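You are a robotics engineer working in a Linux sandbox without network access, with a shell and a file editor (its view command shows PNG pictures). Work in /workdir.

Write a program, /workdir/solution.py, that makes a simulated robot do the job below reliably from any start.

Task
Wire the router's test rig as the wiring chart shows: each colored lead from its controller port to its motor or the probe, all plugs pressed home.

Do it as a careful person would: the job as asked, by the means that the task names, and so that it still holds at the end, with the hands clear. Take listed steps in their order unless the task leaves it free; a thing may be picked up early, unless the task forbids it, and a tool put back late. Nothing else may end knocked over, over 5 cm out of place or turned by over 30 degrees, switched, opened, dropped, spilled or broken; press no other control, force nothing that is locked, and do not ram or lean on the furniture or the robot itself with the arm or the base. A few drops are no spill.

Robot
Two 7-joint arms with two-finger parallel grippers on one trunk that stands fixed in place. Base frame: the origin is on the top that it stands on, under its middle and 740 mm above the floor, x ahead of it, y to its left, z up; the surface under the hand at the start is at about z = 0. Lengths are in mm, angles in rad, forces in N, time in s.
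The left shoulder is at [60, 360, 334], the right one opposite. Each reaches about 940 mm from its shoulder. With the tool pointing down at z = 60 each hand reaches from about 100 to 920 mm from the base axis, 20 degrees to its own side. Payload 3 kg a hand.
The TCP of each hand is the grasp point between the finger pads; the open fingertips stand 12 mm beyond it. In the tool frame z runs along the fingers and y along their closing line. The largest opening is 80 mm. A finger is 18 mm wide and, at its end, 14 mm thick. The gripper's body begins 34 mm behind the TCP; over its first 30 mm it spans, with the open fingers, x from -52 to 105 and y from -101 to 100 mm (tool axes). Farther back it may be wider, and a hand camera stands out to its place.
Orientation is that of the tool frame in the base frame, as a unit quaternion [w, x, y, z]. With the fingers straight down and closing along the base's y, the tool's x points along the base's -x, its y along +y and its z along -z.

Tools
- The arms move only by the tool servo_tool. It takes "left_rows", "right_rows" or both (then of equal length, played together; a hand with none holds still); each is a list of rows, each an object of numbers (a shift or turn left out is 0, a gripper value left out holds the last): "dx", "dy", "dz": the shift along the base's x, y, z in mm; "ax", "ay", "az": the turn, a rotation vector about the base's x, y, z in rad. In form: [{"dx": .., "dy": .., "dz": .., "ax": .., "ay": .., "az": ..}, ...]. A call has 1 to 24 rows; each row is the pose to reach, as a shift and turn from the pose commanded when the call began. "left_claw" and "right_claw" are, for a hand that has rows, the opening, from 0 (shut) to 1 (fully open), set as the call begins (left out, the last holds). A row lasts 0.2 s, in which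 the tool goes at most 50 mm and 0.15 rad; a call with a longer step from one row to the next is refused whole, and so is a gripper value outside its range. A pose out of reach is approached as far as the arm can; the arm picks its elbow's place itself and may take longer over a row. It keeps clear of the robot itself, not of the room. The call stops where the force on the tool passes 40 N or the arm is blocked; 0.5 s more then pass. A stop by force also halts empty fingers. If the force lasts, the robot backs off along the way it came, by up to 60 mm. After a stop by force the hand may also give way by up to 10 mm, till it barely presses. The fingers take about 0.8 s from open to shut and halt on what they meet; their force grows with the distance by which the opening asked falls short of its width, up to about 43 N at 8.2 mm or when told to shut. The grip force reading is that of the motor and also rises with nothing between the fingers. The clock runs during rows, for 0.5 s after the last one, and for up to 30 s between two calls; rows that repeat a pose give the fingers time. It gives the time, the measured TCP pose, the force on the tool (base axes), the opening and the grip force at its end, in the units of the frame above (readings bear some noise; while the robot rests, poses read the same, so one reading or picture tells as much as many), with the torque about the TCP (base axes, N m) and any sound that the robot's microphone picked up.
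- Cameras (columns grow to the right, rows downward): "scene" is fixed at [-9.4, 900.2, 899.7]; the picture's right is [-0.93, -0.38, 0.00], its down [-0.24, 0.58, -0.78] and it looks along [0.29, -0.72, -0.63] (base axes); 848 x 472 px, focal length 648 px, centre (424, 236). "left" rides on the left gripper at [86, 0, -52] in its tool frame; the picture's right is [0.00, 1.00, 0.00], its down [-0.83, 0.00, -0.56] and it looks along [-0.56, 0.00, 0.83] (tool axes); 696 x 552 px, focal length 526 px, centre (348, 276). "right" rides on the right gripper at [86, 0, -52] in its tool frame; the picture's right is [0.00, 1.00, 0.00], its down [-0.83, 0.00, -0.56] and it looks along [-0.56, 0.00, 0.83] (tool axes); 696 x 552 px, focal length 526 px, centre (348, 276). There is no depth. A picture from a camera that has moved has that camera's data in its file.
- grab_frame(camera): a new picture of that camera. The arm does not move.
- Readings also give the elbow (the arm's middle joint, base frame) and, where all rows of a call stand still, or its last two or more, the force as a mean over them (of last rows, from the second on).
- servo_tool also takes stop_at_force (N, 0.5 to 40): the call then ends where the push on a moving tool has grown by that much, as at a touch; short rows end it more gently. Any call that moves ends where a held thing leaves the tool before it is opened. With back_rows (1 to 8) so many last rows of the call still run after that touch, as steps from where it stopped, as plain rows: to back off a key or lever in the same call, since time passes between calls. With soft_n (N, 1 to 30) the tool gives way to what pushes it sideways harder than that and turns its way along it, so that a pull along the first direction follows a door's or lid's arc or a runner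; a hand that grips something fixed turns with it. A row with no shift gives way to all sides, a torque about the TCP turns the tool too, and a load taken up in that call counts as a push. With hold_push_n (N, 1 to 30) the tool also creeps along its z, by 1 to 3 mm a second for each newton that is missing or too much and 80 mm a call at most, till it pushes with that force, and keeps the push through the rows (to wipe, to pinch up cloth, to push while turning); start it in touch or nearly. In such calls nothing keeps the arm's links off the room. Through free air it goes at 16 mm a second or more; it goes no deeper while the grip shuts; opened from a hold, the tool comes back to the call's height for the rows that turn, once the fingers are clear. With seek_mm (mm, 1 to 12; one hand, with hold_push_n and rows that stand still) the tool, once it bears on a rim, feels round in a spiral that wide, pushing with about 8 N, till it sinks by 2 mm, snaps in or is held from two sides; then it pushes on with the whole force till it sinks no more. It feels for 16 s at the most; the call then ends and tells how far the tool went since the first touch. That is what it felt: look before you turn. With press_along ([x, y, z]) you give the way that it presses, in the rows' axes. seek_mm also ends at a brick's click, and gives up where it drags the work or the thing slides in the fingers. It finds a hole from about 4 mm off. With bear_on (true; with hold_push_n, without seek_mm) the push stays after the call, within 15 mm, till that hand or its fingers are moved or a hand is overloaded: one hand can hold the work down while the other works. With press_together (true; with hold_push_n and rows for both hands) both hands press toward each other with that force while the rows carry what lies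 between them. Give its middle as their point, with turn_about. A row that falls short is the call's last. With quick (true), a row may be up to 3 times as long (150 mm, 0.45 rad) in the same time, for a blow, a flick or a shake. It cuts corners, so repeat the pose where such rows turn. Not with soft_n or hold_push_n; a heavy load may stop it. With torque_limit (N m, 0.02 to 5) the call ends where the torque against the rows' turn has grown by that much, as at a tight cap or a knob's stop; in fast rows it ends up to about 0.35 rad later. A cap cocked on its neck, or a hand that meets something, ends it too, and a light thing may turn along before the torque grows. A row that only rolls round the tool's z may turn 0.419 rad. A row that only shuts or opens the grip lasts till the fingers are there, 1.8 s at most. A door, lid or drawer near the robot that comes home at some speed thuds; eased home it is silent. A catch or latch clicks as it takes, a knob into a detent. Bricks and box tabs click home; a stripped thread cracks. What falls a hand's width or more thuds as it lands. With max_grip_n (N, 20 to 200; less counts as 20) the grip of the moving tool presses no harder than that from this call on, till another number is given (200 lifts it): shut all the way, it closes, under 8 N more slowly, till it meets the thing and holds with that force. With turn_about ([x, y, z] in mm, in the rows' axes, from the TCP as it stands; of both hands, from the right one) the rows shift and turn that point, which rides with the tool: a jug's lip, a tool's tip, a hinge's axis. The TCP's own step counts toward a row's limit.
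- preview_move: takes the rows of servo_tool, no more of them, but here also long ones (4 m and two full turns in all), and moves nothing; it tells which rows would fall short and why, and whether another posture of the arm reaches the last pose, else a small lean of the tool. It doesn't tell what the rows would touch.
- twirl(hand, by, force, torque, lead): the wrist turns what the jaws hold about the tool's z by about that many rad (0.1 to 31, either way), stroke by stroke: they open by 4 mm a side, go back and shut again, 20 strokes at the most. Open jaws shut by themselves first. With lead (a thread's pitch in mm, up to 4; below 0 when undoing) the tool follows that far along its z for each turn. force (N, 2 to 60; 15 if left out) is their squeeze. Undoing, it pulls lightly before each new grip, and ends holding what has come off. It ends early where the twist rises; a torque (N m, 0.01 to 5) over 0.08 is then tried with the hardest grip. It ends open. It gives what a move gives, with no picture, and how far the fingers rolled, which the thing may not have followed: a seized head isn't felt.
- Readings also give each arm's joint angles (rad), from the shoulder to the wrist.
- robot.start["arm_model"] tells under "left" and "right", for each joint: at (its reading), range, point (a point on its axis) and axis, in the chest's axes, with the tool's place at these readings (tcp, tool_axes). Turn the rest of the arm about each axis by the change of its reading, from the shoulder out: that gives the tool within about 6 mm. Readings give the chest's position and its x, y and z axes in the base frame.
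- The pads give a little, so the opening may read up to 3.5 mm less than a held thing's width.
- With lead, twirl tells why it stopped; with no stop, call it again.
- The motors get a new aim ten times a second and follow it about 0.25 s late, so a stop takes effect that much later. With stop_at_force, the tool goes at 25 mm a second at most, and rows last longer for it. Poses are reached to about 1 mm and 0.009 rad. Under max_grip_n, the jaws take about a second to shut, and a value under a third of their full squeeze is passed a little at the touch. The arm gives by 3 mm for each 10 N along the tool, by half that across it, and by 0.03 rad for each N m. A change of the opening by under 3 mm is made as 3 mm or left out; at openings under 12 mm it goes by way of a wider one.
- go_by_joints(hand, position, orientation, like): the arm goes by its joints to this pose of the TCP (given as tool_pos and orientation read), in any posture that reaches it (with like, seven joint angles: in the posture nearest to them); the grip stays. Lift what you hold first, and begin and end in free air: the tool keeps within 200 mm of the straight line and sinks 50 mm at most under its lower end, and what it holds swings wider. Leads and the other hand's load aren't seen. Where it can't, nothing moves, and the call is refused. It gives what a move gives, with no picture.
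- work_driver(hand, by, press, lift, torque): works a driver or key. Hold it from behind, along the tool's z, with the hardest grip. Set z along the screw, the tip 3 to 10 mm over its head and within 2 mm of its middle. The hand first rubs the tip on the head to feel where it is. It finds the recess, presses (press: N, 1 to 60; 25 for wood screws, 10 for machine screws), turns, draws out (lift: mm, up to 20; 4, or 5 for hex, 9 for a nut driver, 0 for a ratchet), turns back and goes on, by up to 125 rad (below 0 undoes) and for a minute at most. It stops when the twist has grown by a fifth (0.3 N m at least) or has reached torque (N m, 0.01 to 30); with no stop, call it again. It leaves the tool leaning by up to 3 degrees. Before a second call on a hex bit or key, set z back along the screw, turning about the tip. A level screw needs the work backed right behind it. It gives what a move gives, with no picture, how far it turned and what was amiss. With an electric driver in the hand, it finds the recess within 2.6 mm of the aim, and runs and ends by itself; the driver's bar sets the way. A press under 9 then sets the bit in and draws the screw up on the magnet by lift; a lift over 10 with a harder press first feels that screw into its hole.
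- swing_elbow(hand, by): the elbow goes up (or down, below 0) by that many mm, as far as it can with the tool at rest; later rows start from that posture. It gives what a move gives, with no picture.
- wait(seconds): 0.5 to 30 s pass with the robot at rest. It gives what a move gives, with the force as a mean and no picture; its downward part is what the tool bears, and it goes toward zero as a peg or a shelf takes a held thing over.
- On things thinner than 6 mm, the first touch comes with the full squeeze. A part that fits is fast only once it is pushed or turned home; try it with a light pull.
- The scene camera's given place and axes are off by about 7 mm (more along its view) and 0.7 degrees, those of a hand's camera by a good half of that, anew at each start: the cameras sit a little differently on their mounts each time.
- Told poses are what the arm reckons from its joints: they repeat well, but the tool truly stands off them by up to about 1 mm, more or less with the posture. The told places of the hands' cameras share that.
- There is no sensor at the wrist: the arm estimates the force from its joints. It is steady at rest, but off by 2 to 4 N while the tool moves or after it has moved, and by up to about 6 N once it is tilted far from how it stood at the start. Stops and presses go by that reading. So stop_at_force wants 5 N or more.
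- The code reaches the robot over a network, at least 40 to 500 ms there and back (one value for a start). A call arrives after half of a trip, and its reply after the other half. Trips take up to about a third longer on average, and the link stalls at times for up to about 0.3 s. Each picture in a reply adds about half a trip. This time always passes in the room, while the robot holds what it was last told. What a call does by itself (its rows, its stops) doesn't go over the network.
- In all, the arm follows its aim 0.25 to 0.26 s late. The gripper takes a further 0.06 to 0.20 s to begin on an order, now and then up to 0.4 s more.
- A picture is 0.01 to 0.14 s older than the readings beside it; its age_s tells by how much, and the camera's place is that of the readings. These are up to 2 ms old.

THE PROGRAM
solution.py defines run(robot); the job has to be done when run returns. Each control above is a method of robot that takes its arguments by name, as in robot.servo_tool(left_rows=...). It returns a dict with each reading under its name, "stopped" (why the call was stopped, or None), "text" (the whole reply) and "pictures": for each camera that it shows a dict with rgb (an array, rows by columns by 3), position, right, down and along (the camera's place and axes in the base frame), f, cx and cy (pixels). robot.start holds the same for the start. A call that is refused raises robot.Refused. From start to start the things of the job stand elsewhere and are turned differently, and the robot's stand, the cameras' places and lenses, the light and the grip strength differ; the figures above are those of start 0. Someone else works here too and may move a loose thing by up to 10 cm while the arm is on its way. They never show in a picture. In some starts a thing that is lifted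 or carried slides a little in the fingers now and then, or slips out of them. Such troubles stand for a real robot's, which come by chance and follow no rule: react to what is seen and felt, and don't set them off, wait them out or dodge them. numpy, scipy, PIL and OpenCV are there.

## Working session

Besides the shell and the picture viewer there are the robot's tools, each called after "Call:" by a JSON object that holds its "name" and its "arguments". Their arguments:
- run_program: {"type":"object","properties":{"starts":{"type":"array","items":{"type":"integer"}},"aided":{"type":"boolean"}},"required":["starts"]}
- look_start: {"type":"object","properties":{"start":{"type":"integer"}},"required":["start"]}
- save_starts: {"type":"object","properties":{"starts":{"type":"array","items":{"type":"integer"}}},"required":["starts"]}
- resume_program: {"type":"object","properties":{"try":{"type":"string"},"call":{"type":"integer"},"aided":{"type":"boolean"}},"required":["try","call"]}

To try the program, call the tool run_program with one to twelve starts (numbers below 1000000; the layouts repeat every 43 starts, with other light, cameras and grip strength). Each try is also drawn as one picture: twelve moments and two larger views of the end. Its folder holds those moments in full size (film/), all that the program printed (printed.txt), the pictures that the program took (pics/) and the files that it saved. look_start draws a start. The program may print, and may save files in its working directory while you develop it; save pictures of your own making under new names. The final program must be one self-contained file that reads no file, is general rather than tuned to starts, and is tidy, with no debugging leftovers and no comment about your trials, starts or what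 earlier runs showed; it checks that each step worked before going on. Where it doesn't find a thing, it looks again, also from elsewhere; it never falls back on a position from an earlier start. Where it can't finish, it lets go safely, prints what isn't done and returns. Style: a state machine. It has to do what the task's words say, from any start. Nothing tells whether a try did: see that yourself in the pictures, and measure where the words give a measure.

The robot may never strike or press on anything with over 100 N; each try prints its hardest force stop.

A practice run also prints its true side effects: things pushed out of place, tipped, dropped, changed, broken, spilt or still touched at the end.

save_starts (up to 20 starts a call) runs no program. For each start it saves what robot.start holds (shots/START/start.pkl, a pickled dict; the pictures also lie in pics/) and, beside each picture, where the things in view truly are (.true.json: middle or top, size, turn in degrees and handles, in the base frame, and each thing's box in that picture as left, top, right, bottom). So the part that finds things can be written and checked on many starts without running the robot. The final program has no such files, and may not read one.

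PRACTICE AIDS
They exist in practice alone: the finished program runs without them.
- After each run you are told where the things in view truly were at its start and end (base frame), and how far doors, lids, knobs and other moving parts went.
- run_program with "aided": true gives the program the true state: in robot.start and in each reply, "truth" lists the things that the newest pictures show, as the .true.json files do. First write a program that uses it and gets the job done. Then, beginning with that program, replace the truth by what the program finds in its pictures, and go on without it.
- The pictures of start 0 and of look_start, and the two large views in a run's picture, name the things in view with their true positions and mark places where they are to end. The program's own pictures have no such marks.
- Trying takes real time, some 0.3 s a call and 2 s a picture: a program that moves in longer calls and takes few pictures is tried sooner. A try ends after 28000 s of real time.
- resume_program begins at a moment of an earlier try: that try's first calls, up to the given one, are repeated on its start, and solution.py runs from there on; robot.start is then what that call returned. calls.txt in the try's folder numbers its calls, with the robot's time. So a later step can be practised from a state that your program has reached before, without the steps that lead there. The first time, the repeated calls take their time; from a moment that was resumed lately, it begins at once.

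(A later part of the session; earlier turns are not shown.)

```bash
cd /workdir/dev; ls src; grep -n "chart_colors" -n src/*.py; sed -n '/^def chart_colors/,/^def /p' src/c_rig.py; cat t15.py
```

```text
a_head.py
b_camera.py
c_rig.py
d_plugs.py
e_arm.py
f_plan.py
g_job.py
src/c_rig.py:93:def chart_colors(view, rig):
src/g_job.py:109:        readings = (chart_colors(view, self.rig) for pose in CHART_VIEWS for view in self.face_rig(*pose))
def chart_colors(view, rig):
    """The colors of the chart's lines from the top down, or None unless all four show as even rows."""
    lines = []
    for color, mask in view.masks.items():
        count, pieces = cv2.connectedComponents(cv2.dilate(mask, np.ones((5, 5), np.uint8)))
        for piece in range(1, count):
            pixels = np.argwhere(pieces == piece)[:, ::-1]
            points = rig.local(view.on_plane(pixels, rig.origin + CHART_DEPTH * rig.axes[:, 0], rig.axes[:, 0]))
            _, length, thickness = np.ptp(points, axis=0)
            if length > 80 and thickness < 0.35 * length and points[:, 2].min() > 40:
                lines.append((points[:, 2].mean(), color))
    if sorted(color for _, color in lines) != sorted(TINTS):
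        return None
    heights, colors = zip(*sorted(lines, reverse=True))
    gaps = -np.diff(heights)
    return colors if gaps.min() > 0.6 * gaps.max() else None


def calibrate(rims, groups):
from t_seat import *
rig=load_rig('037_start43')
for run in sorted(glob.glob('../runs/038_*')):
    run=run.split('/')[-1]
    print(run,[(lambda c:''.join(x[0] for x in c) if c else '-')(chart_colors(View(r['pic']),rig)) for r in load(run)])
```

```bash
cd /workdir/dev; cat src/a_head.py src/b_camera.py src/c_rig.py
```

```text
"""Wire the router's test rig: each lead from its controller port to its motor or the probe.

Both hand cameras are first calibrated on the sockets' white rims, which also locates the sockets.
Then one plug after the other is found, gripped by its sides, measured in the hand and pressed home.
A plug that lies where the hand has no room for that grip is first moved to a free place.
Lengths are in mm, angles in rad, forces in N; poses are in the base frame.
"""
import copy
import heapq
import itertools
from collections import Counter
from dataclasses import dataclass, replace
from enum import Enum, auto
from functools import cache, cached_property, partial

import cv2
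import numpy as np
from scipy.ndimage import map_coordinates
from scipy.sparse.csgraph import dijkstra, minimum_spanning_tree
from scipy.spatial import KDTree
from scipy.spatial.transform import Rotation

# The sockets' labels, in the order of the wiring chart's rows.
LABELS = ("X", "Y", "Z", "PROBE")
# Hue, its tolerance (degrees) and the least saturation of each lead.
TINTS = {"red": (2, 18, 0.33), "green": (138, 35, 0.25), "blue": (222, 22, 0.3), "yellow": (50, 14, 0.47)}
ROUND_PLUGS = "yellow"
HANDS = {"left": 1, "right": -1}
UP = np.array([0.0, 0.0, 1.0])

# The rig. Depths count from the plane of the sockets.
SOCKET_HEIGHT = 46.0
RIM = np.array([28.9, 21.2])
BOARD_LEDGE, BOARD_HEIGHT, BOARD_DEPTH = 5.0, 14.0, 125.0
CONTROLLER_TOP, DEVICE_TOP = 88.0, 79.0
CHART_DEPTH = 240.0

# The plugs, measured from the middle of the colored body.
BODY = np.array([32.0, 19.7, 15.0])
NOSE_TIP = 26.0
SEATED_DEPTH = 17.0
HOME_DEPTH = NOSE_TIP - SEATED_DEPTH - 1.5
SEATED_BOXES = np.array([([-37, -12, -9], [0, 12, 9]), ([-60, -4, -8], [0, 4, 4])])
CABLE, LEAD_SPAN = 5.0, 600.0

# How far a fit may shift a plug along its own axes and turn it about them.
FAR_SLACK = np.array([8.0, 8.0, 1.0, 0.05, 0.05, 0.4])
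NEAR_SLACK = np.array([8.0, 8.0, 4.0, 0.2, 0.1, 0.4])
HELD_SLACK = np.array([5.0, 1.0, 4.0, 0.03, 0.12, 0.03])
SEATED_SLACK = np.array([6.0, 2.0, 0.3, 0.01, 0.02, 0.03])

# The hands.
PAD_SQUASH = 1.0
CAMERA = np.array([86.0, 0.0, -52.0])
WRIST = 207.0
PINCH_HEIGHT, CARRY_HEIGHT = 13.5, 80.0
CORRIDOR = 380.0


def unit(v):
    return np.asarray(v, float) / np.linalg.norm(v, axis=-1, keepdims=True)


def turn(axis, angle):
    return cv2.Rodrigues(unit(axis) * angle)[0]


def rotvec(matrix):
    return Rotation.from_matrix(matrix).as_rotvec()


def wrap(angle):
    return (angle + np.pi) % (2 * np.pi) - np.pi


def level(heading):
    return np.stack([np.cos(heading), np.sin(heading), 0 * heading], -1)


def tool_axes(heading, lean):
    """Fingers down, the camera on the side of `heading`, the fingertips leaning that way by `lean`."""
    return turn(UP, heading) @ turn([0, 1, 0], -lean) @ np.diag([1.0, -1.0, -1.0])


def leant(axes, more):
    return axes @ turn([0, 1, 0], more)


def raised(pose, height):
    return np.array([*pose[0][:2], max(pose[0][2], height)]), pose[1]


def best_first(options, weigh):
    """Yield (cost, result) pairs, the cheapest first, weighing no more of the options than that takes.

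    `options` are (cost so far, option) pairs. `weigh(option)` gives (further cost, result), or None to rule it out.
    """
    heap = sorted((cost, number, False, option) for number, (cost, option) in enumerate(options))
    while heap:
        cost, number, is_weighed, item = heapq.heappop(heap)
        if is_weighed:
            yield cost, item
        elif outcome := weigh(item):
            heapq.heappush(heap, (cost + outcome[0], number, True, outcome[1]))


def robust_fit(errors, slack, tolerances, weight=1.0):
    """The change, of about `slack` at most, that brings the bulk of `errors(change)` near zero."""
    change = np.zeros(len(slack))
    for tolerance in tolerances:
        error = errors(change)
        slopes = np.column_stack([errors(change + step) - error for step in np.diag(slack) / 500]) * 500
        weighted = slopes.T * weight / (tolerance ** 2 + error ** 2)
        change -= slack * np.linalg.solve(weighted @ slopes + np.eye(len(slack)), weighted @ error + change / slack)
    return change


# ---------------------------------------------------------------- cameras

class View:
    """A picture with its camera's pose."""

    def __init__(self, picture):
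        self.rgb = np.asarray(picture["rgb"])
        self.focal = picture["f"]
        self.centre = np.array([picture["cx"], picture["cy"]])
        self.position = np.array(picture["position"])
        self.axes = np.column_stack([picture["right"], picture["down"], picture["along"]])

    def corrected(self, mount):
        """The view with the camera's error taken out: a shift in mm and a turn in mrad, in its own axes."""
        view = copy.copy(self)
        view.position = self.position + self.axes @ mount[:3]
        view.axes = self.axes @ Rotation.from_rotvec(mount[3:] / 1000).as_matrix()
        return view

    def project(self, points):
        local = (np.asarray(points) - self.position) @ self.axes
        return self.centre + self.focal * local[..., :2] / np.maximum(local[..., 2:], 1.0)

    def scale(self, point):
        """Pixels for each mm at that point."""
        return self.focal / np.linalg.norm(point - self.position)

    def rays(self, pixels):
        flat = (np.asarray(pixels) - self.centre) / self.focal
        return np.concatenate([flat, np.ones(flat.shape[:-1] + (1,))], -1) @ self.axes.T

    def on_plane(self, pixels, point, normal):
        rays = self.rays(pixels)
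        return self.position + rays * (((point - self.position) @ normal) / (rays @ normal))[..., None]

    def at_height(self, pixels, z):
        return self.on_plane(pixels, z * UP, UP)

    def holds(self, pixels, margin=0):
        return np.all((pixels > margin) & (pixels < np.array(self.rgb.shape[1::-1]) - margin), -1)

    def shows(self, points, margin=0):
        return self.holds(self.project(points), margin)

    @cached_property
    def grey(self):
        return self.rgb.astype(np.float32).mean(2)

    @cached_property
    def hsv(self):
        """Hue, saturation and value, with the color cast taken out by the pale surfaces."""
        rgb = cv2.GaussianBlur(self.rgb.astype(np.float32), (0, 0), 0.6)
        some = rgb[::4, ::4].reshape(-1, 3)
        top = some.max(1)
        pale = some[(top > 0.5 * np.percentile(top, 80)) & (top < 250) & (some.min(1) > 0.68 * top)]
        cast = np.median(pale / pale.mean(1, keepdims=True), 0) if len(pale) > 100 else np.ones(3, np.float32)
        return cv2.cvtColor(np.minimum(rgb / cast / 255, 1), cv2.COLOR_RGB2HSV)

    @cached_property
    def brightness(self):
        return self.hsv[..., 2] / np.percentile(self.hsv[::4, ::4, 2], 70)

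    @cached_property
    def chroma(self):
        return self.hsv[..., 1] * self.brightness

    @cached_property
    def masks(self):
        hue, saturation = self.hsv[..., 0], self.hsv[..., 1]
        masks = {color: (np.abs((hue - middle + 180) % 360 - 180) < spread) & (saturation > least) & (self.chroma > 0.09)
                 for color, (middle, spread, least) in TINTS.items()}
        return {color: cv2.medianBlur(mask.astype(np.uint8), 3) for color, mask in masks.items()}

    @cached_property
    def any_color(self):
        return np.bitwise_or.reduce(list(self.masks.values()))


def sample(image, pixels, order=1):
    return map_coordinates(image, [pixels[..., 1] - 0.5, pixels[..., 0] - 0.5], order=order, mode="nearest")


def falling_edges(image, pixels, normals, reach):
    """Offsets along `normals` at which `image` falls most steeply."""
    steps = np.arange(-reach - 2, reach + 2.01, 0.5)
    profile = sample(image, pixels[:, None] + steps[None, :, None] * normals[:, None])
    slope = -np.gradient(profile, axis=1)
    peak = slope[:, 4:-4].argmax(1) + 4
    top = slope[np.arange(len(peak)), peak]
    near = np.abs(steps[None] - steps[peak][:, None]) < 2.1
    weight = np.clip(slope - 0.35 * top[:, None], 0, None) * near + 1e-9 * near
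    return (weight * steps).sum(1) / weight.sum(1)


# ---------------------------------------------------------------- the rig

@dataclass(eq=False)
class Socket:
    """A socket is `filled` while a plug sticks in it, and `loose` if that plug may not be home.

    `gap` is how far out it was last seen to sit. `reseats` and `unplugs` count how often it was seen to.
    """
    label: str
    on_controller: bool
    point: np.ndarray
    color: str = ""
    filled: bool = False
    loose: bool = False
    gap: float = 0.0
    reseats: int = 0
    unplugs: int = 0

    @property
    def name(self):
        if self.on_controller:
            return f"the controller's {self.label} port"
        return "the probe" if self.label == "PROBE" else f"the {self.label} motor"


@dataclass
class Rim:
    """A socket's white rim in one picture: its rough middle, pixels on its edges and the side of each."""
    hand: str
    view: View
    middle: np.ndarray
    pixels: np.ndarray
    sides: np.ndarray


def find_rims(hand, view):
    smooth = cv2.GaussianBlur(view.grey, (0, 0), 0.7)
    rims = []
    for threshold in range(45, 225, 12):
        contours, tree = cv2.findContours((smooth > threshold).astype(np.uint8), cv2.RETR_CCOMP,
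                                          cv2.CHAIN_APPROX_NONE)
        for contour, links in zip(contours, tree[0] if contours else []):
            if links[3] >= 0 or links[2] < 0 or not 50 < len(contour) < 900:
                continue
            pixels = contour[:, 0] + 0.5
            rays = unit(view.rays(pixels))
            if rays[:, 0].min() < 0.2 or rays[:, 2].max() > -0.2:
                continue
            outline = view.on_plane(pixels, view.at_height(pixels.mean(0), SOCKET_HEIGHT), level(0.0))
            size = np.ptp(outline[:, 1:], axis=0)
            middle = (outline.max(0) + outline.min(0)) / 2
            if (np.abs(size / RIM - 1).max() < 0.2 and view.shows(outline, 6).all()
                    and cv2.contourArea(outline[:, 1:].astype(np.float32)) > 0.88 * size.prod()
                    and all(np.linalg.norm(middle - rim.middle) > 15 for rim in rims)):
                rims.append(Rim(hand, view, middle, *rim_edges(view, middle, size)))
    return rims


def rim_edges(view, middle, size):
    run = np.linspace(-1, 1, 8)[:, None]
    sides = np.repeat([[1, 0], [-1, 0], [0, 1], [0, -1]], len(run), axis=0).astype(float)
    along = np.abs(sides[:, ::-1])
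    points = middle + np.pad(sides * size / 2 + along * np.tile(run, (4, 1)) * (size / 2 - 4.5), ((0, 0), (1, 0)))
    pixels = view.project(points)
    normals = unit(view.project(points + np.pad(along, ((0, 0), (1, 0)))) - pixels)[:, ::-1] * [1, -1]
    outward = view.project(points + np.pad(sides, ((0, 0), (1, 0)))) - pixels
    normals *= np.sign((outward * normals).sum(1))[:, None]
    return pixels + falling_edges(view.grey, pixels, normals, 3)[:, None] * normals, sides


def read_label(view, point, across):
    """How well each label fits the socket at `point`: a round hole is a probe's, the others bear a letter."""
    def patch(half_width, low, high, step):
        u, v = np.meshgrid(np.linspace(half_width, -half_width, 40), np.arange(high, low, -step))
        return sample(view.grey, view.project(point + u[..., None] * across + v[..., None] * UP))

    face = patch(12, -1.5, 1.5, 0.5).mean(0)
    if face[9:12].mean() + face[28:31].mean() > face[18:22].mean() + face[:2].mean():
        return {"PROBE": 1.0}
    strokes = {"X": [(0, 0, 1, 1), (1, 0, 0, 1)],
               "Y": [(0, 0, 0.5, 0.55), (1, 0, 0.5, 0.55), (0.5, 0.55, 0.5, 1)],
               "Z": [(0, 0, 1, 0), (1, 0, 0, 1), (0, 1, 1, 1)]}
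    patches = [patch(0.9 * half, 18 - half, 30 + half, half / 20) for half in (7, 8, 9, 10)]
    scores = {}
    for letter, lines in strokes.items():
        drawn = np.zeros((40, 40), np.float32)
        for x0, y0, x1, y1 in (6 + 27 * np.array(lines)).round().astype(int).tolist():
            cv2.line(drawn, (x0, y0), (x1, y1), 1.0, 4)
        scores[letter] = max(0.0, *(cv2.matchTemplate(seen, drawn, cv2.TM_CCOEFF_NORMED).max() for seen in patches))
    return scores


def chart_colors(view, rig):
    """The colors of the chart's lines from the top down, or None unless all four show as even rows."""
    lines = []
    for color, mask in view.masks.items():
        count, pieces = cv2.connectedComponents(cv2.dilate(mask, np.ones((5, 5), np.uint8)))
        for piece in range(1, count):
            pixels = np.argwhere(pieces == piece)[:, ::-1]
            points = rig.local(view.on_plane(pixels, rig.origin + CHART_DEPTH * rig.axes[:, 0], rig.axes[:, 0]))
            _, length, thickness = np.ptp(points, axis=0)
            if length > 80 and thickness < 0.35 * length and points[:, 2].min() > 40:
                lines.append((points[:, 2].mean(), color))
    if sorted(color for _, color in lines) != sorted(TINTS):
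        return None
    heights, colors = zip(*sorted(lines, reverse=True))
    gaps = -np.diff(heights)
    return colors if gaps.min() > 0.6 * gaps.max() else None


def calibrate(rims, groups):
    """Fit both cameras' errors, the sockets' plane and each group's place in it to the rims' edges.

    Returns the cameras' errors, the plane's origin and heading, the sockets' points and each rim's misfit.
    """
    pixels, sides = np.array([r.pixels for r in rims]), np.array([r.sides for r in rims])
    places, told = np.array([r.view.position for r in rims]), np.array([r.view.axes for r in rims])
    rays = np.array([r.view.rays(r.pixels) @ r.view.axes for r in rims])
    camera = np.array([list(HANDS).index(r.hand) for r in rims])
    middles = np.array([r.middle for r in rims])
    sight = middles - places
    scale = np.array([r.view.focal for r in rims]) / np.linalg.norm(sight, axis=1)
    scale = scale[:, None] * np.where(sides[..., 0] != 0, 1.0, np.hypot(*unit(sight)[:, :2].T)[:, None])
    rough = np.array([middles[groups == g, 1].mean() for g in range(groups.max() + 1)])

    def layout(x):
        origin, heading = np.array([np.median(middles[:, 0]) + x[12], 0, 0]), x[14] / 1000
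        points = origin + (rough + x[16:])[:, None] * level(heading + np.pi / 2) + (SOCKET_HEIGHT + x[13]) * UP
        return x[:12].reshape(2, 6), origin, heading, points

    def errors(x):
        mounts, _, heading, points = layout(x)
        axes = turn(UP, heading)
        eyes = (places + np.einsum("nij,nj->ni", told, mounts[camera, :3]) - points[groups]) @ axes
        ways = rays @ (told @ Rotation.from_rotvec(mounts[:, 3:] / 1000).as_matrix()[camera]).transpose(0, 2, 1) @ axes
        hits = eyes[:, None, 1:] - ways[..., 1:] * eyes[:, None, :1] / ways[..., :1]
        return (((hits * sides).sum(2) - np.abs(sides) @ RIM / 2) * scale - x[15]).ravel()

    slack = np.concatenate([np.tile([6, 6, 8, 9, 9, 9], 2), [20, 0.15, 30, 0.5], np.full(len(rough), 20)])
    fit = robust_fit(errors, slack, np.geomspace(10, 0.4, 12), 0.2)
    return *layout(fit), np.sqrt((errors(fit).reshape(pixels.shape[:2]) ** 2).mean(1))


def in_groups(rims):
    """The rims that lie in the common plane, sorted along it, and the number of the socket that each shows."""
    face = np.median([rim.middle[0] for rim in rims])
    rims = sorted((rim for rim in rims if abs(rim.middle[0] - face) < 45), key=lambda rim: rim.middle[1])
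    return rims, np.concatenate([[0], np.cumsum(np.diff([rim.middle[1] for rim in rims]) > 20)])


class Rig:
    """The sockets with their labels, and the errors of the hand cameras."""

    def __init__(self, rims):
        rims, groups = in_groups(rims)
        misfit = calibrate(rims, groups)[-1]
        rims, groups = in_groups([rim for rim, e in zip(rims, misfit) if e <= max(1.0, np.median(misfit))])
        mounts, self.origin, self.heading, points, _ = calibrate(rims, groups)
        self.mounts, self.axes = dict(zip(HANDS, mounts)), turn(UP, self.heading)
        self.sightings = {hand: len({id(rim.view) for rim in rims if rim.hand == hand}) for hand in HANDS}
        self.sockets = []
        for g, point in enumerate(points):
            votes = Counter()
            for rim in itertools.compress(rims, groups == g):
                scores = read_label(rim.view.corrected(self.mounts[rim.hand]), point, self.axes[:, 1])
                votes.update({label: score ** 4 for label, score in scores.items()})
            in_row = np.sum(np.linalg.norm(points - point, axis=1) < 70) > 1
            self.sockets.append(Socket(votes.most_common(1)[0][0], bool(in_row), point))

    @property
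    def complete(self):
        found = sorted((s.label, s.on_controller) for s in self.sockets)
        wanted = sorted(itertools.product(LABELS, (False, True)))
        return found == wanted and min(self.sightings.values()) >= 4

    def local(self, points):
        """Depth behind the sockets' plane, place along the rig, height."""
        return (np.asarray(points) - self.origin) @ self.axes

    def seated(self, socket):
        """The plug as it sits when it is home."""
        return Plug(socket.color, socket.point - SEATED_DEPTH * self.axes[:, 0], self.axes)

    @cached_property
    def controller(self):
        return np.mean([socket.point for socket in self.sockets if socket.on_controller], axis=0)

    def plugged(self, color):
        return [socket for socket in self.sockets if socket.color == color and socket.filled]

    def free(self, color):
        return [socket for socket in self.sockets if socket.color == color and not socket.filled]

    def tethers(self, color):
        """Where the cable of that color starts to bend, in front of the sockets that hold it."""
        return [socket.point - 80 * self.axes[:, 0] for socket in self.plugged(color)]

    @cached_property
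    def housings(self):
        """Boxes in the rig's axes, as rows of (low corner, high corner)."""
        ports = [self.local(socket.point)[1] for socket in self.sockets if socket.on_controller]
        devices = [self.local(socket.point)[1] for socket in self.sockets if not socket.on_controller]
        return np.array([([0, min(ports) - 31, 0], [BOARD_DEPTH, max(ports) + 31, CONTROLLER_TOP]),
                         *(([0, y - 32, 0], [BOARD_DEPTH, y + 32, DEVICE_TOP]) for y in devices)])

    @cached_property
    def surroundings(self):
        """Boxes round the board, the narrow gaps between the housings and whatever stands behind them."""
        low, high = self.housings[:, 0, 1].min(), self.housings[:, 1, 1].max()
        return np.array([([-BOARD_LEDGE, low - 15, 0], [BOARD_DEPTH, high + 15, BOARD_HEIGHT]),
                         ([0, low, 0], [BOARD_DEPTH, high, DEVICE_TOP]),
                         ([BOARD_DEPTH, -2000, 0], [2000, 2000, 300])])

    def blocks(self):
        """Boxes round the housings and the plugs that are home in them."""
        plugs = [SEATED_BOXES + self.local(s.point) for s in self.sockets if s.filled and not s.loose]
        return np.concatenate([self.housings, *plugs])

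    def clearance(self, points):
        """How far the nearest of the points is from the rig, up to 30 mm."""
        local = self.local(points)
        local = local[local[:, 0] > SEATED_BOXES.min() - 30, None]
        low, high = np.concatenate([self.blocks(), self.surroundings]).transpose(1, 0, 2)
        return np.maximum(low - local, local - high).max(2).min(initial=30)

    def under_cables(self, points):
        """For each point, whether it lies where a cable comes down from its socket."""
        offsets = self.local(points)[:, None] - self.local([s.point for s in self.sockets])
        return ((offsets[..., 0] > -135) & (np.abs(offsets[..., 1]) < 35) & [s.filled for s in self.sockets]).any(1)

    def hides(self, eye, points):
        """For each point, whether a block lies between it and the eye."""
        eye = self.local(eye)
        ways = self.local(points) - eye + 1e-9
        hidden = np.zeros(len(ways), bool)
        for low, high in self.blocks():
            first, last = (low - eye) / ways, (high - eye) / ways
            hidden |= np.minimum(first, last).max(1) < np.minimum(np.maximum(first, last).min(1), 1)
        return hidden
```

```bash
cd /workdir/dev; cat src/g_job.py
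```

```text
# ---------------------------------------------------------------- the job

# Poses from which the rig is looked at: x, y, z, turn and lean, mirrored for the right hand.
RIG_VIEWS = [[(385, 180, 220, 0.0, 0.1), (430, 270, 135, 0.0, 0.1), (420, 230, 135, 0.7, 0.0),
              (420, 200, 135, -0.7, 0.0), (490, 230, 170, 0.0, -0.25), (430, 170, 200, -0.5, 0.0)],
             [(420, 400, 180, 0.0, 0.1), (430, 380, 135, 0.5, 0.0), (430, 340, 135, -0.5, 0.0)],
             [(400, 490, 220, 0.0, 0.1), (370, 300, 230, 0.0, 0.2), (370, 150, 260, 0.0, 0.2),
              (440, 150, 150, 0.5, 0.0)]]
# Poses from which the chart is read and from which the table is searched, in the same form.
CHART_VIEWS = [(420, 160, 280, -0.3, 0.45), (420, 230, 330, 0.0, 0.35), (430, 300, 250, -0.5, 0.5),
               (450, 150, 250, -0.2, 0.55), (420, 330, 300, 0.0, 0.45)]
SEARCH_VIEWS = [(400, 170, 260, 0.0, 0.25), (410, 500, 300, 0.0, 0.25), (400, 300, 280, 0.0, 0.6)]
MOST_ROUNDS, MOST_VAIN_ROUNDS = 60, 8


class State(Enum):
    LOCATE_RIG = auto()
    READ_CHART = auto()
    SURVEY = auto()
    SEARCH = auto()
    RESEAT = auto()
    PLAN = auto()
    CLEAR_WAY = auto()
    INSPECT = auto()
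    WITHDRAW = auto()
    GRASP = auto()
    CARRY = auto()
    MEASURE = auto()
    INSERT = auto()
    PRESS = auto()
    PULL_OUT = auto()
    SET_DOWN = auto()
    DRAG = auto()
    HAUL = auto()
    RELEASE = auto()
    GIVE_UP = auto()
    DONE = auto()


AFTER_REFUSAL = {State.CARRY: State.SET_DOWN, State.MEASURE: State.SET_DOWN, State.INSERT: State.SET_DOWN,
                 State.INSPECT: State.RELEASE, State.GRASP: State.RELEASE, State.PRESS: State.RELEASE,
                 State.PULL_OUT: State.RELEASE, State.SET_DOWN: State.RELEASE, State.DRAG: State.RELEASE,
                 State.HAUL: State.RELEASE, State.GIVE_UP: State.DONE}


class Job:
    """The state machine. Each state is a method that returns the next state."""

    def __init__(self, robot):
        self.robot = robot
        self.arms = [Arm(robot, hand) for hand in HANDS]
        self.rig = self.planner = self.views = self.scene = None
        self.chosen = self.socket = self.held = self.goal = self.after_grasp = None
        self.rounds = self.vain_rounds = self.pushes = 0

    def step(self, state):
        try:
            return getattr(self, state.name.lower())()
        except self.robot.Refused as refusal:
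            print(f"A call was refused in the state {state.name}: {refusal}")
            return AFTER_REFUSAL.get(state, State.GIVE_UP)

    @property
    def arm(self):
        return self.chosen.arm

    def failure(self, then=State.RELEASE):
        self.planner.tried.append(self.chosen)
        return then

    def move_both(self, x, y, z, heading, lean):
        return move_together(self.robot, [(arm, (np.array([x, y * arm.side, z], float),
                                                 tool_axes(heading * arm.side, lean))) for arm in self.arms])

    def go_home(self):
        """Bring both arms home, first the one that has worked."""
        return all([arm.go_home() for arm in sorted(self.arms, key=lambda arm: arm.is_at(arm.aside, 10, 0.1))])

    def make_room(self):
        """Take both arms aside, so that either can work on the other's half."""
        move_together(self.robot, [(arm, arm.aside) for arm in self.arms])

    def face_rig(self, x, y, z, swing, lean):
        """Bring both cameras to face the rig, and take their pictures."""
        self.move_both(x, y, z, np.pi + swing, -lean)
        return [arm.look() for arm in self.arms]

    def turn_from_rig(self):
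        self.move_both(430, 300, 330, np.pi / 2, 0)
        move_together(self.robot, [(arm, arm.home) for arm in self.arms])

    def locate_rig(self):
        """Look at the sockets from more and more places, till all of them are found and their labels read."""
        self.move_both(420, 230, max(340, *(arm.position[2] for arm in self.arms)), np.pi, 0)
        rims = []
        for poses in RIG_VIEWS:
            for pose in poses:
                rims += [rim for hand, view in zip(HANDS, self.face_rig(*pose)) for rim in find_rims(hand, view)]
            if len(rims) > 12 and (rig := Rig(rims)).complete:
                self.rig, self.planner = rig, Planner(self.arms, rig)
                for arm in self.arms:
                    arm.rig = rig
                return State.READ_CHART
        self.turn_from_rig()
        return State.GIVE_UP

    def read_chart(self):
        """Find out which lead goes where."""
        readings = (chart_colors(view, self.rig) for pose in CHART_VIEWS for view in self.face_rig(*pose))
        colors = next(filter(None, readings), None)
        self.turn_from_rig()
        if not colors:
            return State.GIVE_UP
        for socket in self.rig.sockets:
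            socket.color = colors[LABELS.index(socket.label)]
        return State.SURVEY

    def survey(self):
        """See from above which plugs are home and where the others lie."""
        if not self.go_home():
            return State.GIVE_UP
        self.views = [arm.look() for arm in self.arms]
        for socket in self.rig.sockets:
            if socket.filled:
                self.check(socket)
        self.scene = Scene(self.views, self.rig, FAR_SLACK)
        self.socket = next((s for s in self.rig.sockets if s.filled and s.loose and s.reseats < 3), None)
        if self.socket:
            return State.RESEAT
        if all(socket.filled for socket in self.rig.sockets):
            return State.GIVE_UP if any(socket.loose for socket in self.rig.sockets) else State.DONE
        return State.SEARCH if self.scene.missing else State.PLAN

    def check(self, socket):
        """See whether the socket's plug has come out, wholly or by a little."""
        seated = self.rig.seated(socket)
        views = [view for view in self.views if view.shows(seated.body, 4).all()]
        socket.filled = all(color_share(view, seated) > 0.4 and color_share(view, seated, view.any_color) > 0.6
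                            for view in views)
        socket.gap = min((-depth for view in views if (depth := depth_in_socket(view, seated)) is not None), default=0)
        socket.loose = socket.filled and (socket.loose or socket.gap > 2)

    def search(self):
        """Look from other places, for plugs that were not seen or for a place to take hold of."""
        missing = self.scene.missing
        for pose in SEARCH_VIEWS:
            self.move_both(*pose)
            self.views += [arm.look() for arm in self.arms]
            self.scene = Scene(self.views, self.rig, FAR_SLACK)
            if missing and not self.scene.missing:
                break
        move_together(self.robot, [(arm, arm.home) for arm in self.arms])
        return State.PLAN if self.go_home() else State.GIVE_UP

    def reseat(self):
        """Go to a plug that sticks loosely in its socket, to press it home."""
        self.socket.reseats += 1
        return self.approach(State.PRESS)

    def clear_way(self):
        """Go to a plug that is home but hinders the rest of the work, to take it out till that is done."""
        self.socket, self.vain_rounds = self.planner.in_the_way(self.scene), 0
        self.planner.tried.clear()
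        if not self.socket:
            return State.SURVEY
        self.socket.unplugs += 1
        self.socket.loose = True
        return self.approach(State.PULL_OUT)

    def approach(self, after_grasp):
        """Bring a hand over the plug that sticks in the socket."""
        seated = self.rig.seated(self.socket)
        grasps, _ = self.planner.inserting_grasps(seated.moved([-5, 0, 0, 0, 0, 0]), self.socket, np.zeros((0, 3)))
        if not grasps:
            return State.SURVEY
        self.make_room()
        self.after_grasp = after_grasp
        self.chosen = min(grasps, key=lambda grasp: grasp.cost)
        self.chosen.plug = seated.moved([-max(self.socket.gap, 0), 0, 0, 0, 0, 0])
        above = raised(self.chosen.pose, CARRY_HEIGHT + 15)
        arrived = self.arm.travel([self.arm.gate(above), above], opening=self.chosen.opening)
        return State.GRASP if arrived else self.failure()

    def plan(self):
        """Choose the best grasp with which the arm can go all the way."""
        self.rounds += 1
        self.vain_rounds += 1
        if self.rounds > MOST_ROUNDS:
            return State.GIVE_UP
        if self.vain_rounds > MOST_VAIN_ROUNDS:
            return State.CLEAR_WAY
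        self.make_room()
        for self.chosen, self.socket, goals in itertools.islice(self.planner.choices(self.scene), 40):
            if self.rehearse(goals):
                return State.INSPECT
        if len(self.views) == len(self.arms):
            return State.SEARCH
        return State.CLEAR_WAY if self.planner.in_the_way(self.scene) else State.GIVE_UP

    def rehearse(self, goals):
        """Find a goal for the chosen grasp such that the arm can get to the one and on to the other."""
        grasp, arm, lookout = self.chosen, self.arm, self.planner.lookout(self.chosen)
        ways = ([*arm.route([arm.aim, arm.gate(lookout), lookout], least), grasp.lifted, grasp.pose] for least in SPANS)
        way = next(filter(arm.can_follow, ways), None)
        for _, self.goal in itertools.islice(goals, 0, 12, 4) if way else []:
            onward = [[]] if grasp.hold is Hold.CABLE else [
                arm.route([grasp.lifted, raised(self.goal, CARRY_HEIGHT)], least) for least in SPANS]
            if any(arm.can_follow([*way, *route, self.goal]) for route in onward):
                return True
        return False

    def inspect(self):
        """Look at the chosen place from close by, and settle the grasp on what lies there now."""
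        grasp, arm, lookout = self.chosen, self.arm, self.planner.lookout(self.chosen)
        if not arm.travel([arm.gate(lookout), lookout], opening=grasp.opening):
            return self.failure()
        view, color = arm.look(), grasp.plug.color
        self.scene.refine(view, grasp.pose[0])
        grasps = self.planner.like(self.scene, grasp, self.socket)
        if not grasps:
            is_there = any(np.linalg.norm(plug.centre - grasp.plug.centre) < 30 for plug in self.scene.of(color))
            return State.WITHDRAW if is_there else self.failure()
        self.chosen = grasp = min(grasps, key=lambda g: g.cost)
        if grasp.hold is Hold.CABLE:
            grasp.pose = raised((on_cable(view, color, grasp.pose[0]) - 2 * UP, grasp.pose[1]), PINCH_HEIGHT)
        return State.GRASP

    def withdraw(self):
        """The closer look speaks against the grasp: plan anew with what it showed."""
        return self.failure(State.PLAN) if self.arm.go_home() else State.GIVE_UP

    def grasp(self):
        grasp, arm = self.chosen, self.arm
        position, axes = grasp.pose
        if not (arm.move([raised(grasp.pose, arm.position[2])], stride=25)
                and arm.move([(position + 16 * UP, axes)], stride=5, stop_at_force=12)):
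            return self.failure()
        arm.touch_down(grasp.pose)
        if arm.position[2] > position[2] + 4.5:
            return self.failure()
        grasp.pose = arm.aim = arm.position, arm.axes
        arm.grip(0)
        self.socket.filled &= arm.width > 2 * CABLE
        if not self.holding():
            arm.shift(6 * UP, stride=3, stop_at_force=8)
            return self.failure()
        self.held, self.pushes = grasp.held, 0
        if self.socket.filled:
            return self.after_grasp
        if self.planner.insertion(grasp, self.socket):
            return State.CARRY
        self.planner.tried.append(grasp)
        if grasp.hold is not Hold.CABLE:
            return State.SET_DOWN
        return State.HAUL if self.planner.needs_hauling(grasp.plug) else State.DRAG

    def holding(self):
        less, more = {Hold.SIDES: (2.2, 2.2), Hold.ENDS: (2.2, 5.5), Hold.CABLE: (3.0, 2.0)}[self.chosen.hold]
        return -less < self.arm.width - self.chosen.width < more

    def before_socket(self, gap):
        """The tool's pose with the held plug's nose this far in front of its socket."""
        position, axes = tool_pose(self.held, self.rig.seated(self.socket))
        return position - (gap + NOSE_TIP - SEATED_DEPTH) * self.rig.axes[:, 0], axes

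    def lift(self, height):
        """Lift the held plug, and bring it in front of the rig if it lay beside it."""
        position, axes = raised(self.arm.aim, height)
        back = max(0, self.rig.local(position)[0] + 55) * self.rig.axes[:, 0]
        return self.arm.move([(position, axes), (position - back, axes)], stride=28)

    def carry(self):
        above = raised(self.before_socket(25), CARRY_HEIGHT)
        arrived = self.lift(CARRY_HEIGHT) and self.arm.travel([above], stride=30)
        if not self.holding():
            return self.failure()
        return State.MEASURE if arrived else self.failure(State.SET_DOWN)

    def measure(self):
        """See whether the plug has slid in the fingers, and if so how it lies in them now."""
        arm = self.arm
        arm.move([self.before_socket(25)], stride=15)
        if not self.holding():
            return self.failure()
        view, expected = arm.look(), self.held.carried_to(arm.position, arm.axes)
        seen = fit_held(view, expected)
        near_end = [np.sign(self.held.axes[0, 0]) * BODY[0] / 2, 0, 0]
        shift = np.linalg.norm(seen.place(near_end) - expected.place(near_end))
        if seen.score < 0.5:
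            if color_share(view, expected) < 0.7:
                return self.failure(State.SET_DOWN)
        elif self.pushes or shift > 3 or abs(seen.pitch - expected.pitch) > 0.09:
            self.held = seen.seen_from(arm.position, arm.axes)
        home = self.before_socket(SEATED_DEPTH - NOSE_TIP)
        has_room = self.rig.clearance(hand_points(home, arm.width)) > 0 and arm.ease(home) > -10
        return State.INSERT if has_room else State.SET_DOWN

    def nose_depth(self):
        return self.rig.local(self.arm.position + self.arm.axes @ self.held.place([NOSE_TIP, 0, 0]))[0]

    def clicked(self):
        return "snap" in self.arm.reply.get("heard", "")

    def levelled(self):
        """The tool's pose turned about the socket so as to level a plug that has gone in at a slant."""
        drop = self.arm.position[2] - self.before_socket(0)[0][2]
        swing = turn(self.rig.axes[:, 1], np.clip(-drop / NOSE_TIP, -0.14, 0.14))
        return self.socket.point + swing @ (self.arm.aim[0] - self.socket.point), swing @ self.arm.aim[1]

    def insert(self):
        """Feel the nose into the socket and push."""
        arm = self.arm
        arm.move([self.before_socket(8)], stride=20)
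        arm.aim = arm.position, arm.axes
        arm.move([self.before_socket(1)], stride=2.5, stop_at_force=9)
        arm.servo([arm.aim] * 2, hold_push_n=24, seek_mm=5, press_along=self.rig.axes[:, 0].tolist())
        return State.PRESS

    def press(self):
        """Press on till the plug has clicked or stands a light pull."""
        arm, socket, inward = self.arm, self.socket, self.rig.axes[:, 0]
        self.pushes += 1
        if not self.clicked() and self.nose_depth() > 0.5 and self.holding():
            arm.servo([self.levelled()] * 6, hold_push_n=20, press_along=inward.tolist())
        if not self.clicked() and 0.5 < self.nose_depth() < HOME_DEPTH and self.holding():
            arm.servo([arm.aim] * 2, hold_push_n=30, seek_mm=3, press_along=inward.tolist())
        socket.filled, socket.loose = self.clicked() or self.stands_pull(), False
        if not socket.filled:
            return State.PULL_OUT
        self.vain_rounds = 0
        return State.RELEASE

    def stands_pull(self):
        """Whether the plug is deep in and stays there under a light pull. If so, it is pushed home again."""
        arm, inward = self.arm, self.rig.axes[:, 0]
        if self.nose_depth() > HOME_DEPTH:
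            arm.shift(-4 * inward, stride=1, stop_at_force=8)
        if self.nose_depth() <= HOME_DEPTH or not self.holding():
            return False
        arm.servo([arm.aim] * 4, hold_push_n=18, press_along=inward.tolist())
        return True

    def pull_out(self):
        """Draw the plug straight back. After a first push that failed there is another try."""
        arm, socket = self.arm, self.socket
        arm.aim = arm.position, arm.axes
        is_out = arm.shift(-(self.nose_depth() + 20) * self.rig.axes[:, 0], stride=4, stop_at_force=30)
        socket.filled = socket.loose = not (is_out and self.holding())
        if socket.filled:
            return self.failure()
        return State.MEASURE if self.pushes == 1 else self.failure(State.SET_DOWN)

    def set_down(self):
        arm = self.arm
        if self.rig.local(arm.position)[0] > -70 and arm.position[2] > 40:
            arm.shift(-35 * self.rig.axes[:, 0], stride=15)
        self.lift(CARRY_HEIGHT - 10)
        poses = itertools.islice(self.planner.resting_poses(self.scene, self.chosen, self.held, self.socket), 0, 24, 3)
        pose = next((p for _, p in poses if arm.can_follow([raised(p, CARRY_HEIGHT - 10), p])), self.chosen.pose)
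        if self.holding() and arm.travel([raised(pose, CARRY_HEIGHT - 10)], stride=25):
            arm.move([(pose[0] + 10 * UP, pose[1])], stride=20)
        if self.holding():
            arm.touch_down((np.array([*arm.position[:2], pose[0][2]]), arm.axes))
        return State.RELEASE

    def drag(self):
        """Draw the cable along and slacken it. It is let go high up, as it could spring up and catch on a finger."""
        arm = self.arm
        lifted = raised(arm.aim, 40)
        arm.move([lifted, raised((self.goal[0], arm.axes), lifted[0][2])], stride=5, stop_at_force=8)
        arm.aim = arm.position, arm.axes
        slacken = 15 * unit((self.chosen.pose[0] - arm.position) * [1, 1, 0] + 1e-6)
        arm.move([raised((arm.position + slacken, arm.axes), 56)], stride=5, stop_at_force=8)
        return State.RELEASE

    def haul(self):
        """Lift the lead till its far plug hangs free, and lay it out in front of the rig on the way back."""
        arm = self.arm
        start, axes = self.chosen.pose
        arm.move([raised(arm.aim, 150), (self.goal[0], axes)], stride=5, stop_at_force=12)
        arm.aim = arm.position, arm.axes
        arm.move([raised((start, axes), 70)], stride=15)
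        arm.move([raised((start, axes), 20)], stride=5, stop_at_force=8)
        return State.RELEASE

    def release(self):
        arm = self.arm
        for _ in range(2):
            if arm.width < self.chosen.opening - 3:
                arm.aim = arm.position, arm.axes
                arm.grip(self.chosen.opening)
        if self.socket.filled:
            arm.shift(25 * UP - 20 * self.rig.axes[:, 0], stride=11)
        return State.SURVEY

    def give_up(self):
        if not self.rig or not self.rig.sockets[0].color:
            reason = "the wiring chart could not be read" if self.rig else "the rig's sockets were not all found"
            print(f"Not done: no lead is plugged in, as {reason}.")
            return State.DONE
        self.go_home()
        for socket in self.rig.sockets:
            if not socket.filled:
                print(f"Not done: the {socket.color} lead is not plugged into {socket.name}.")
            elif socket.loose:
                print(f"Not done: the {socket.color} plug may not be home in {socket.name}.")
        return State.DONE


def run(robot):
    job, state = Job(robot), State.LOCATE_RIG
    while state is not State.DONE:
        state = job.step(state)
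```

```bash
cd /workdir/dev; sed -i 's/points\[:, 2\].min() > 40/points[:, 2].min() > -30/' src/c_rig.py; ./build.sh log; python3 t15.py; ls ../runs | tail -15
```

```text
built 1885
038_start0 ['-', 'rgby', 'rgby', 'rgby', 'rgby', 'rgby']
038_start1 ['rgby', 'rgby', 'rgby', 'rgby', 'rgby', 'rgby']
038_start10 ['rgby', '-', 'rgby', 'rgby', 'rgby', 'rgby']
038_start19 ['rgby', '-', 'rgby', 'rgby', 'rgby', 'rgby']
038_start2 ['-', 'rgby', 'rgby', 'rgby', 'rgby', 'rgby']
038_start22 ['rgby', 'rgby', 'rgby', 'rgby', 'rgby', 'rgby']
038_start29 ['rgby', 'rgby', 'rgby', 'rgby', 'rgby', 'rgby']
038_start3 ['rgby', 'rgby', 'rgby', 'rgby', 'rgby', 'rgby']
038_start34 ['rgby', '-', 'rgby', 'rgby', 'rgby', 'rgby']
038_start35 ['rgby', 'rgby', 'rgby', 'rgby', 'rgby', 'rgby']
038_start41 ['rgby', 'rgby', 'rgby', 'rgby', 'rgby', 'rgby']
038_start9 ['rgby', '-', 'rgby', 'rgby', 'rgby', '-']
037_start54
037_start55
037_start56
038_start0
038_start1
038_start10
038_start19
038_start2
038_start22
038_start29
038_start3
038_start34
038_start35
038_start41
038_start9
```

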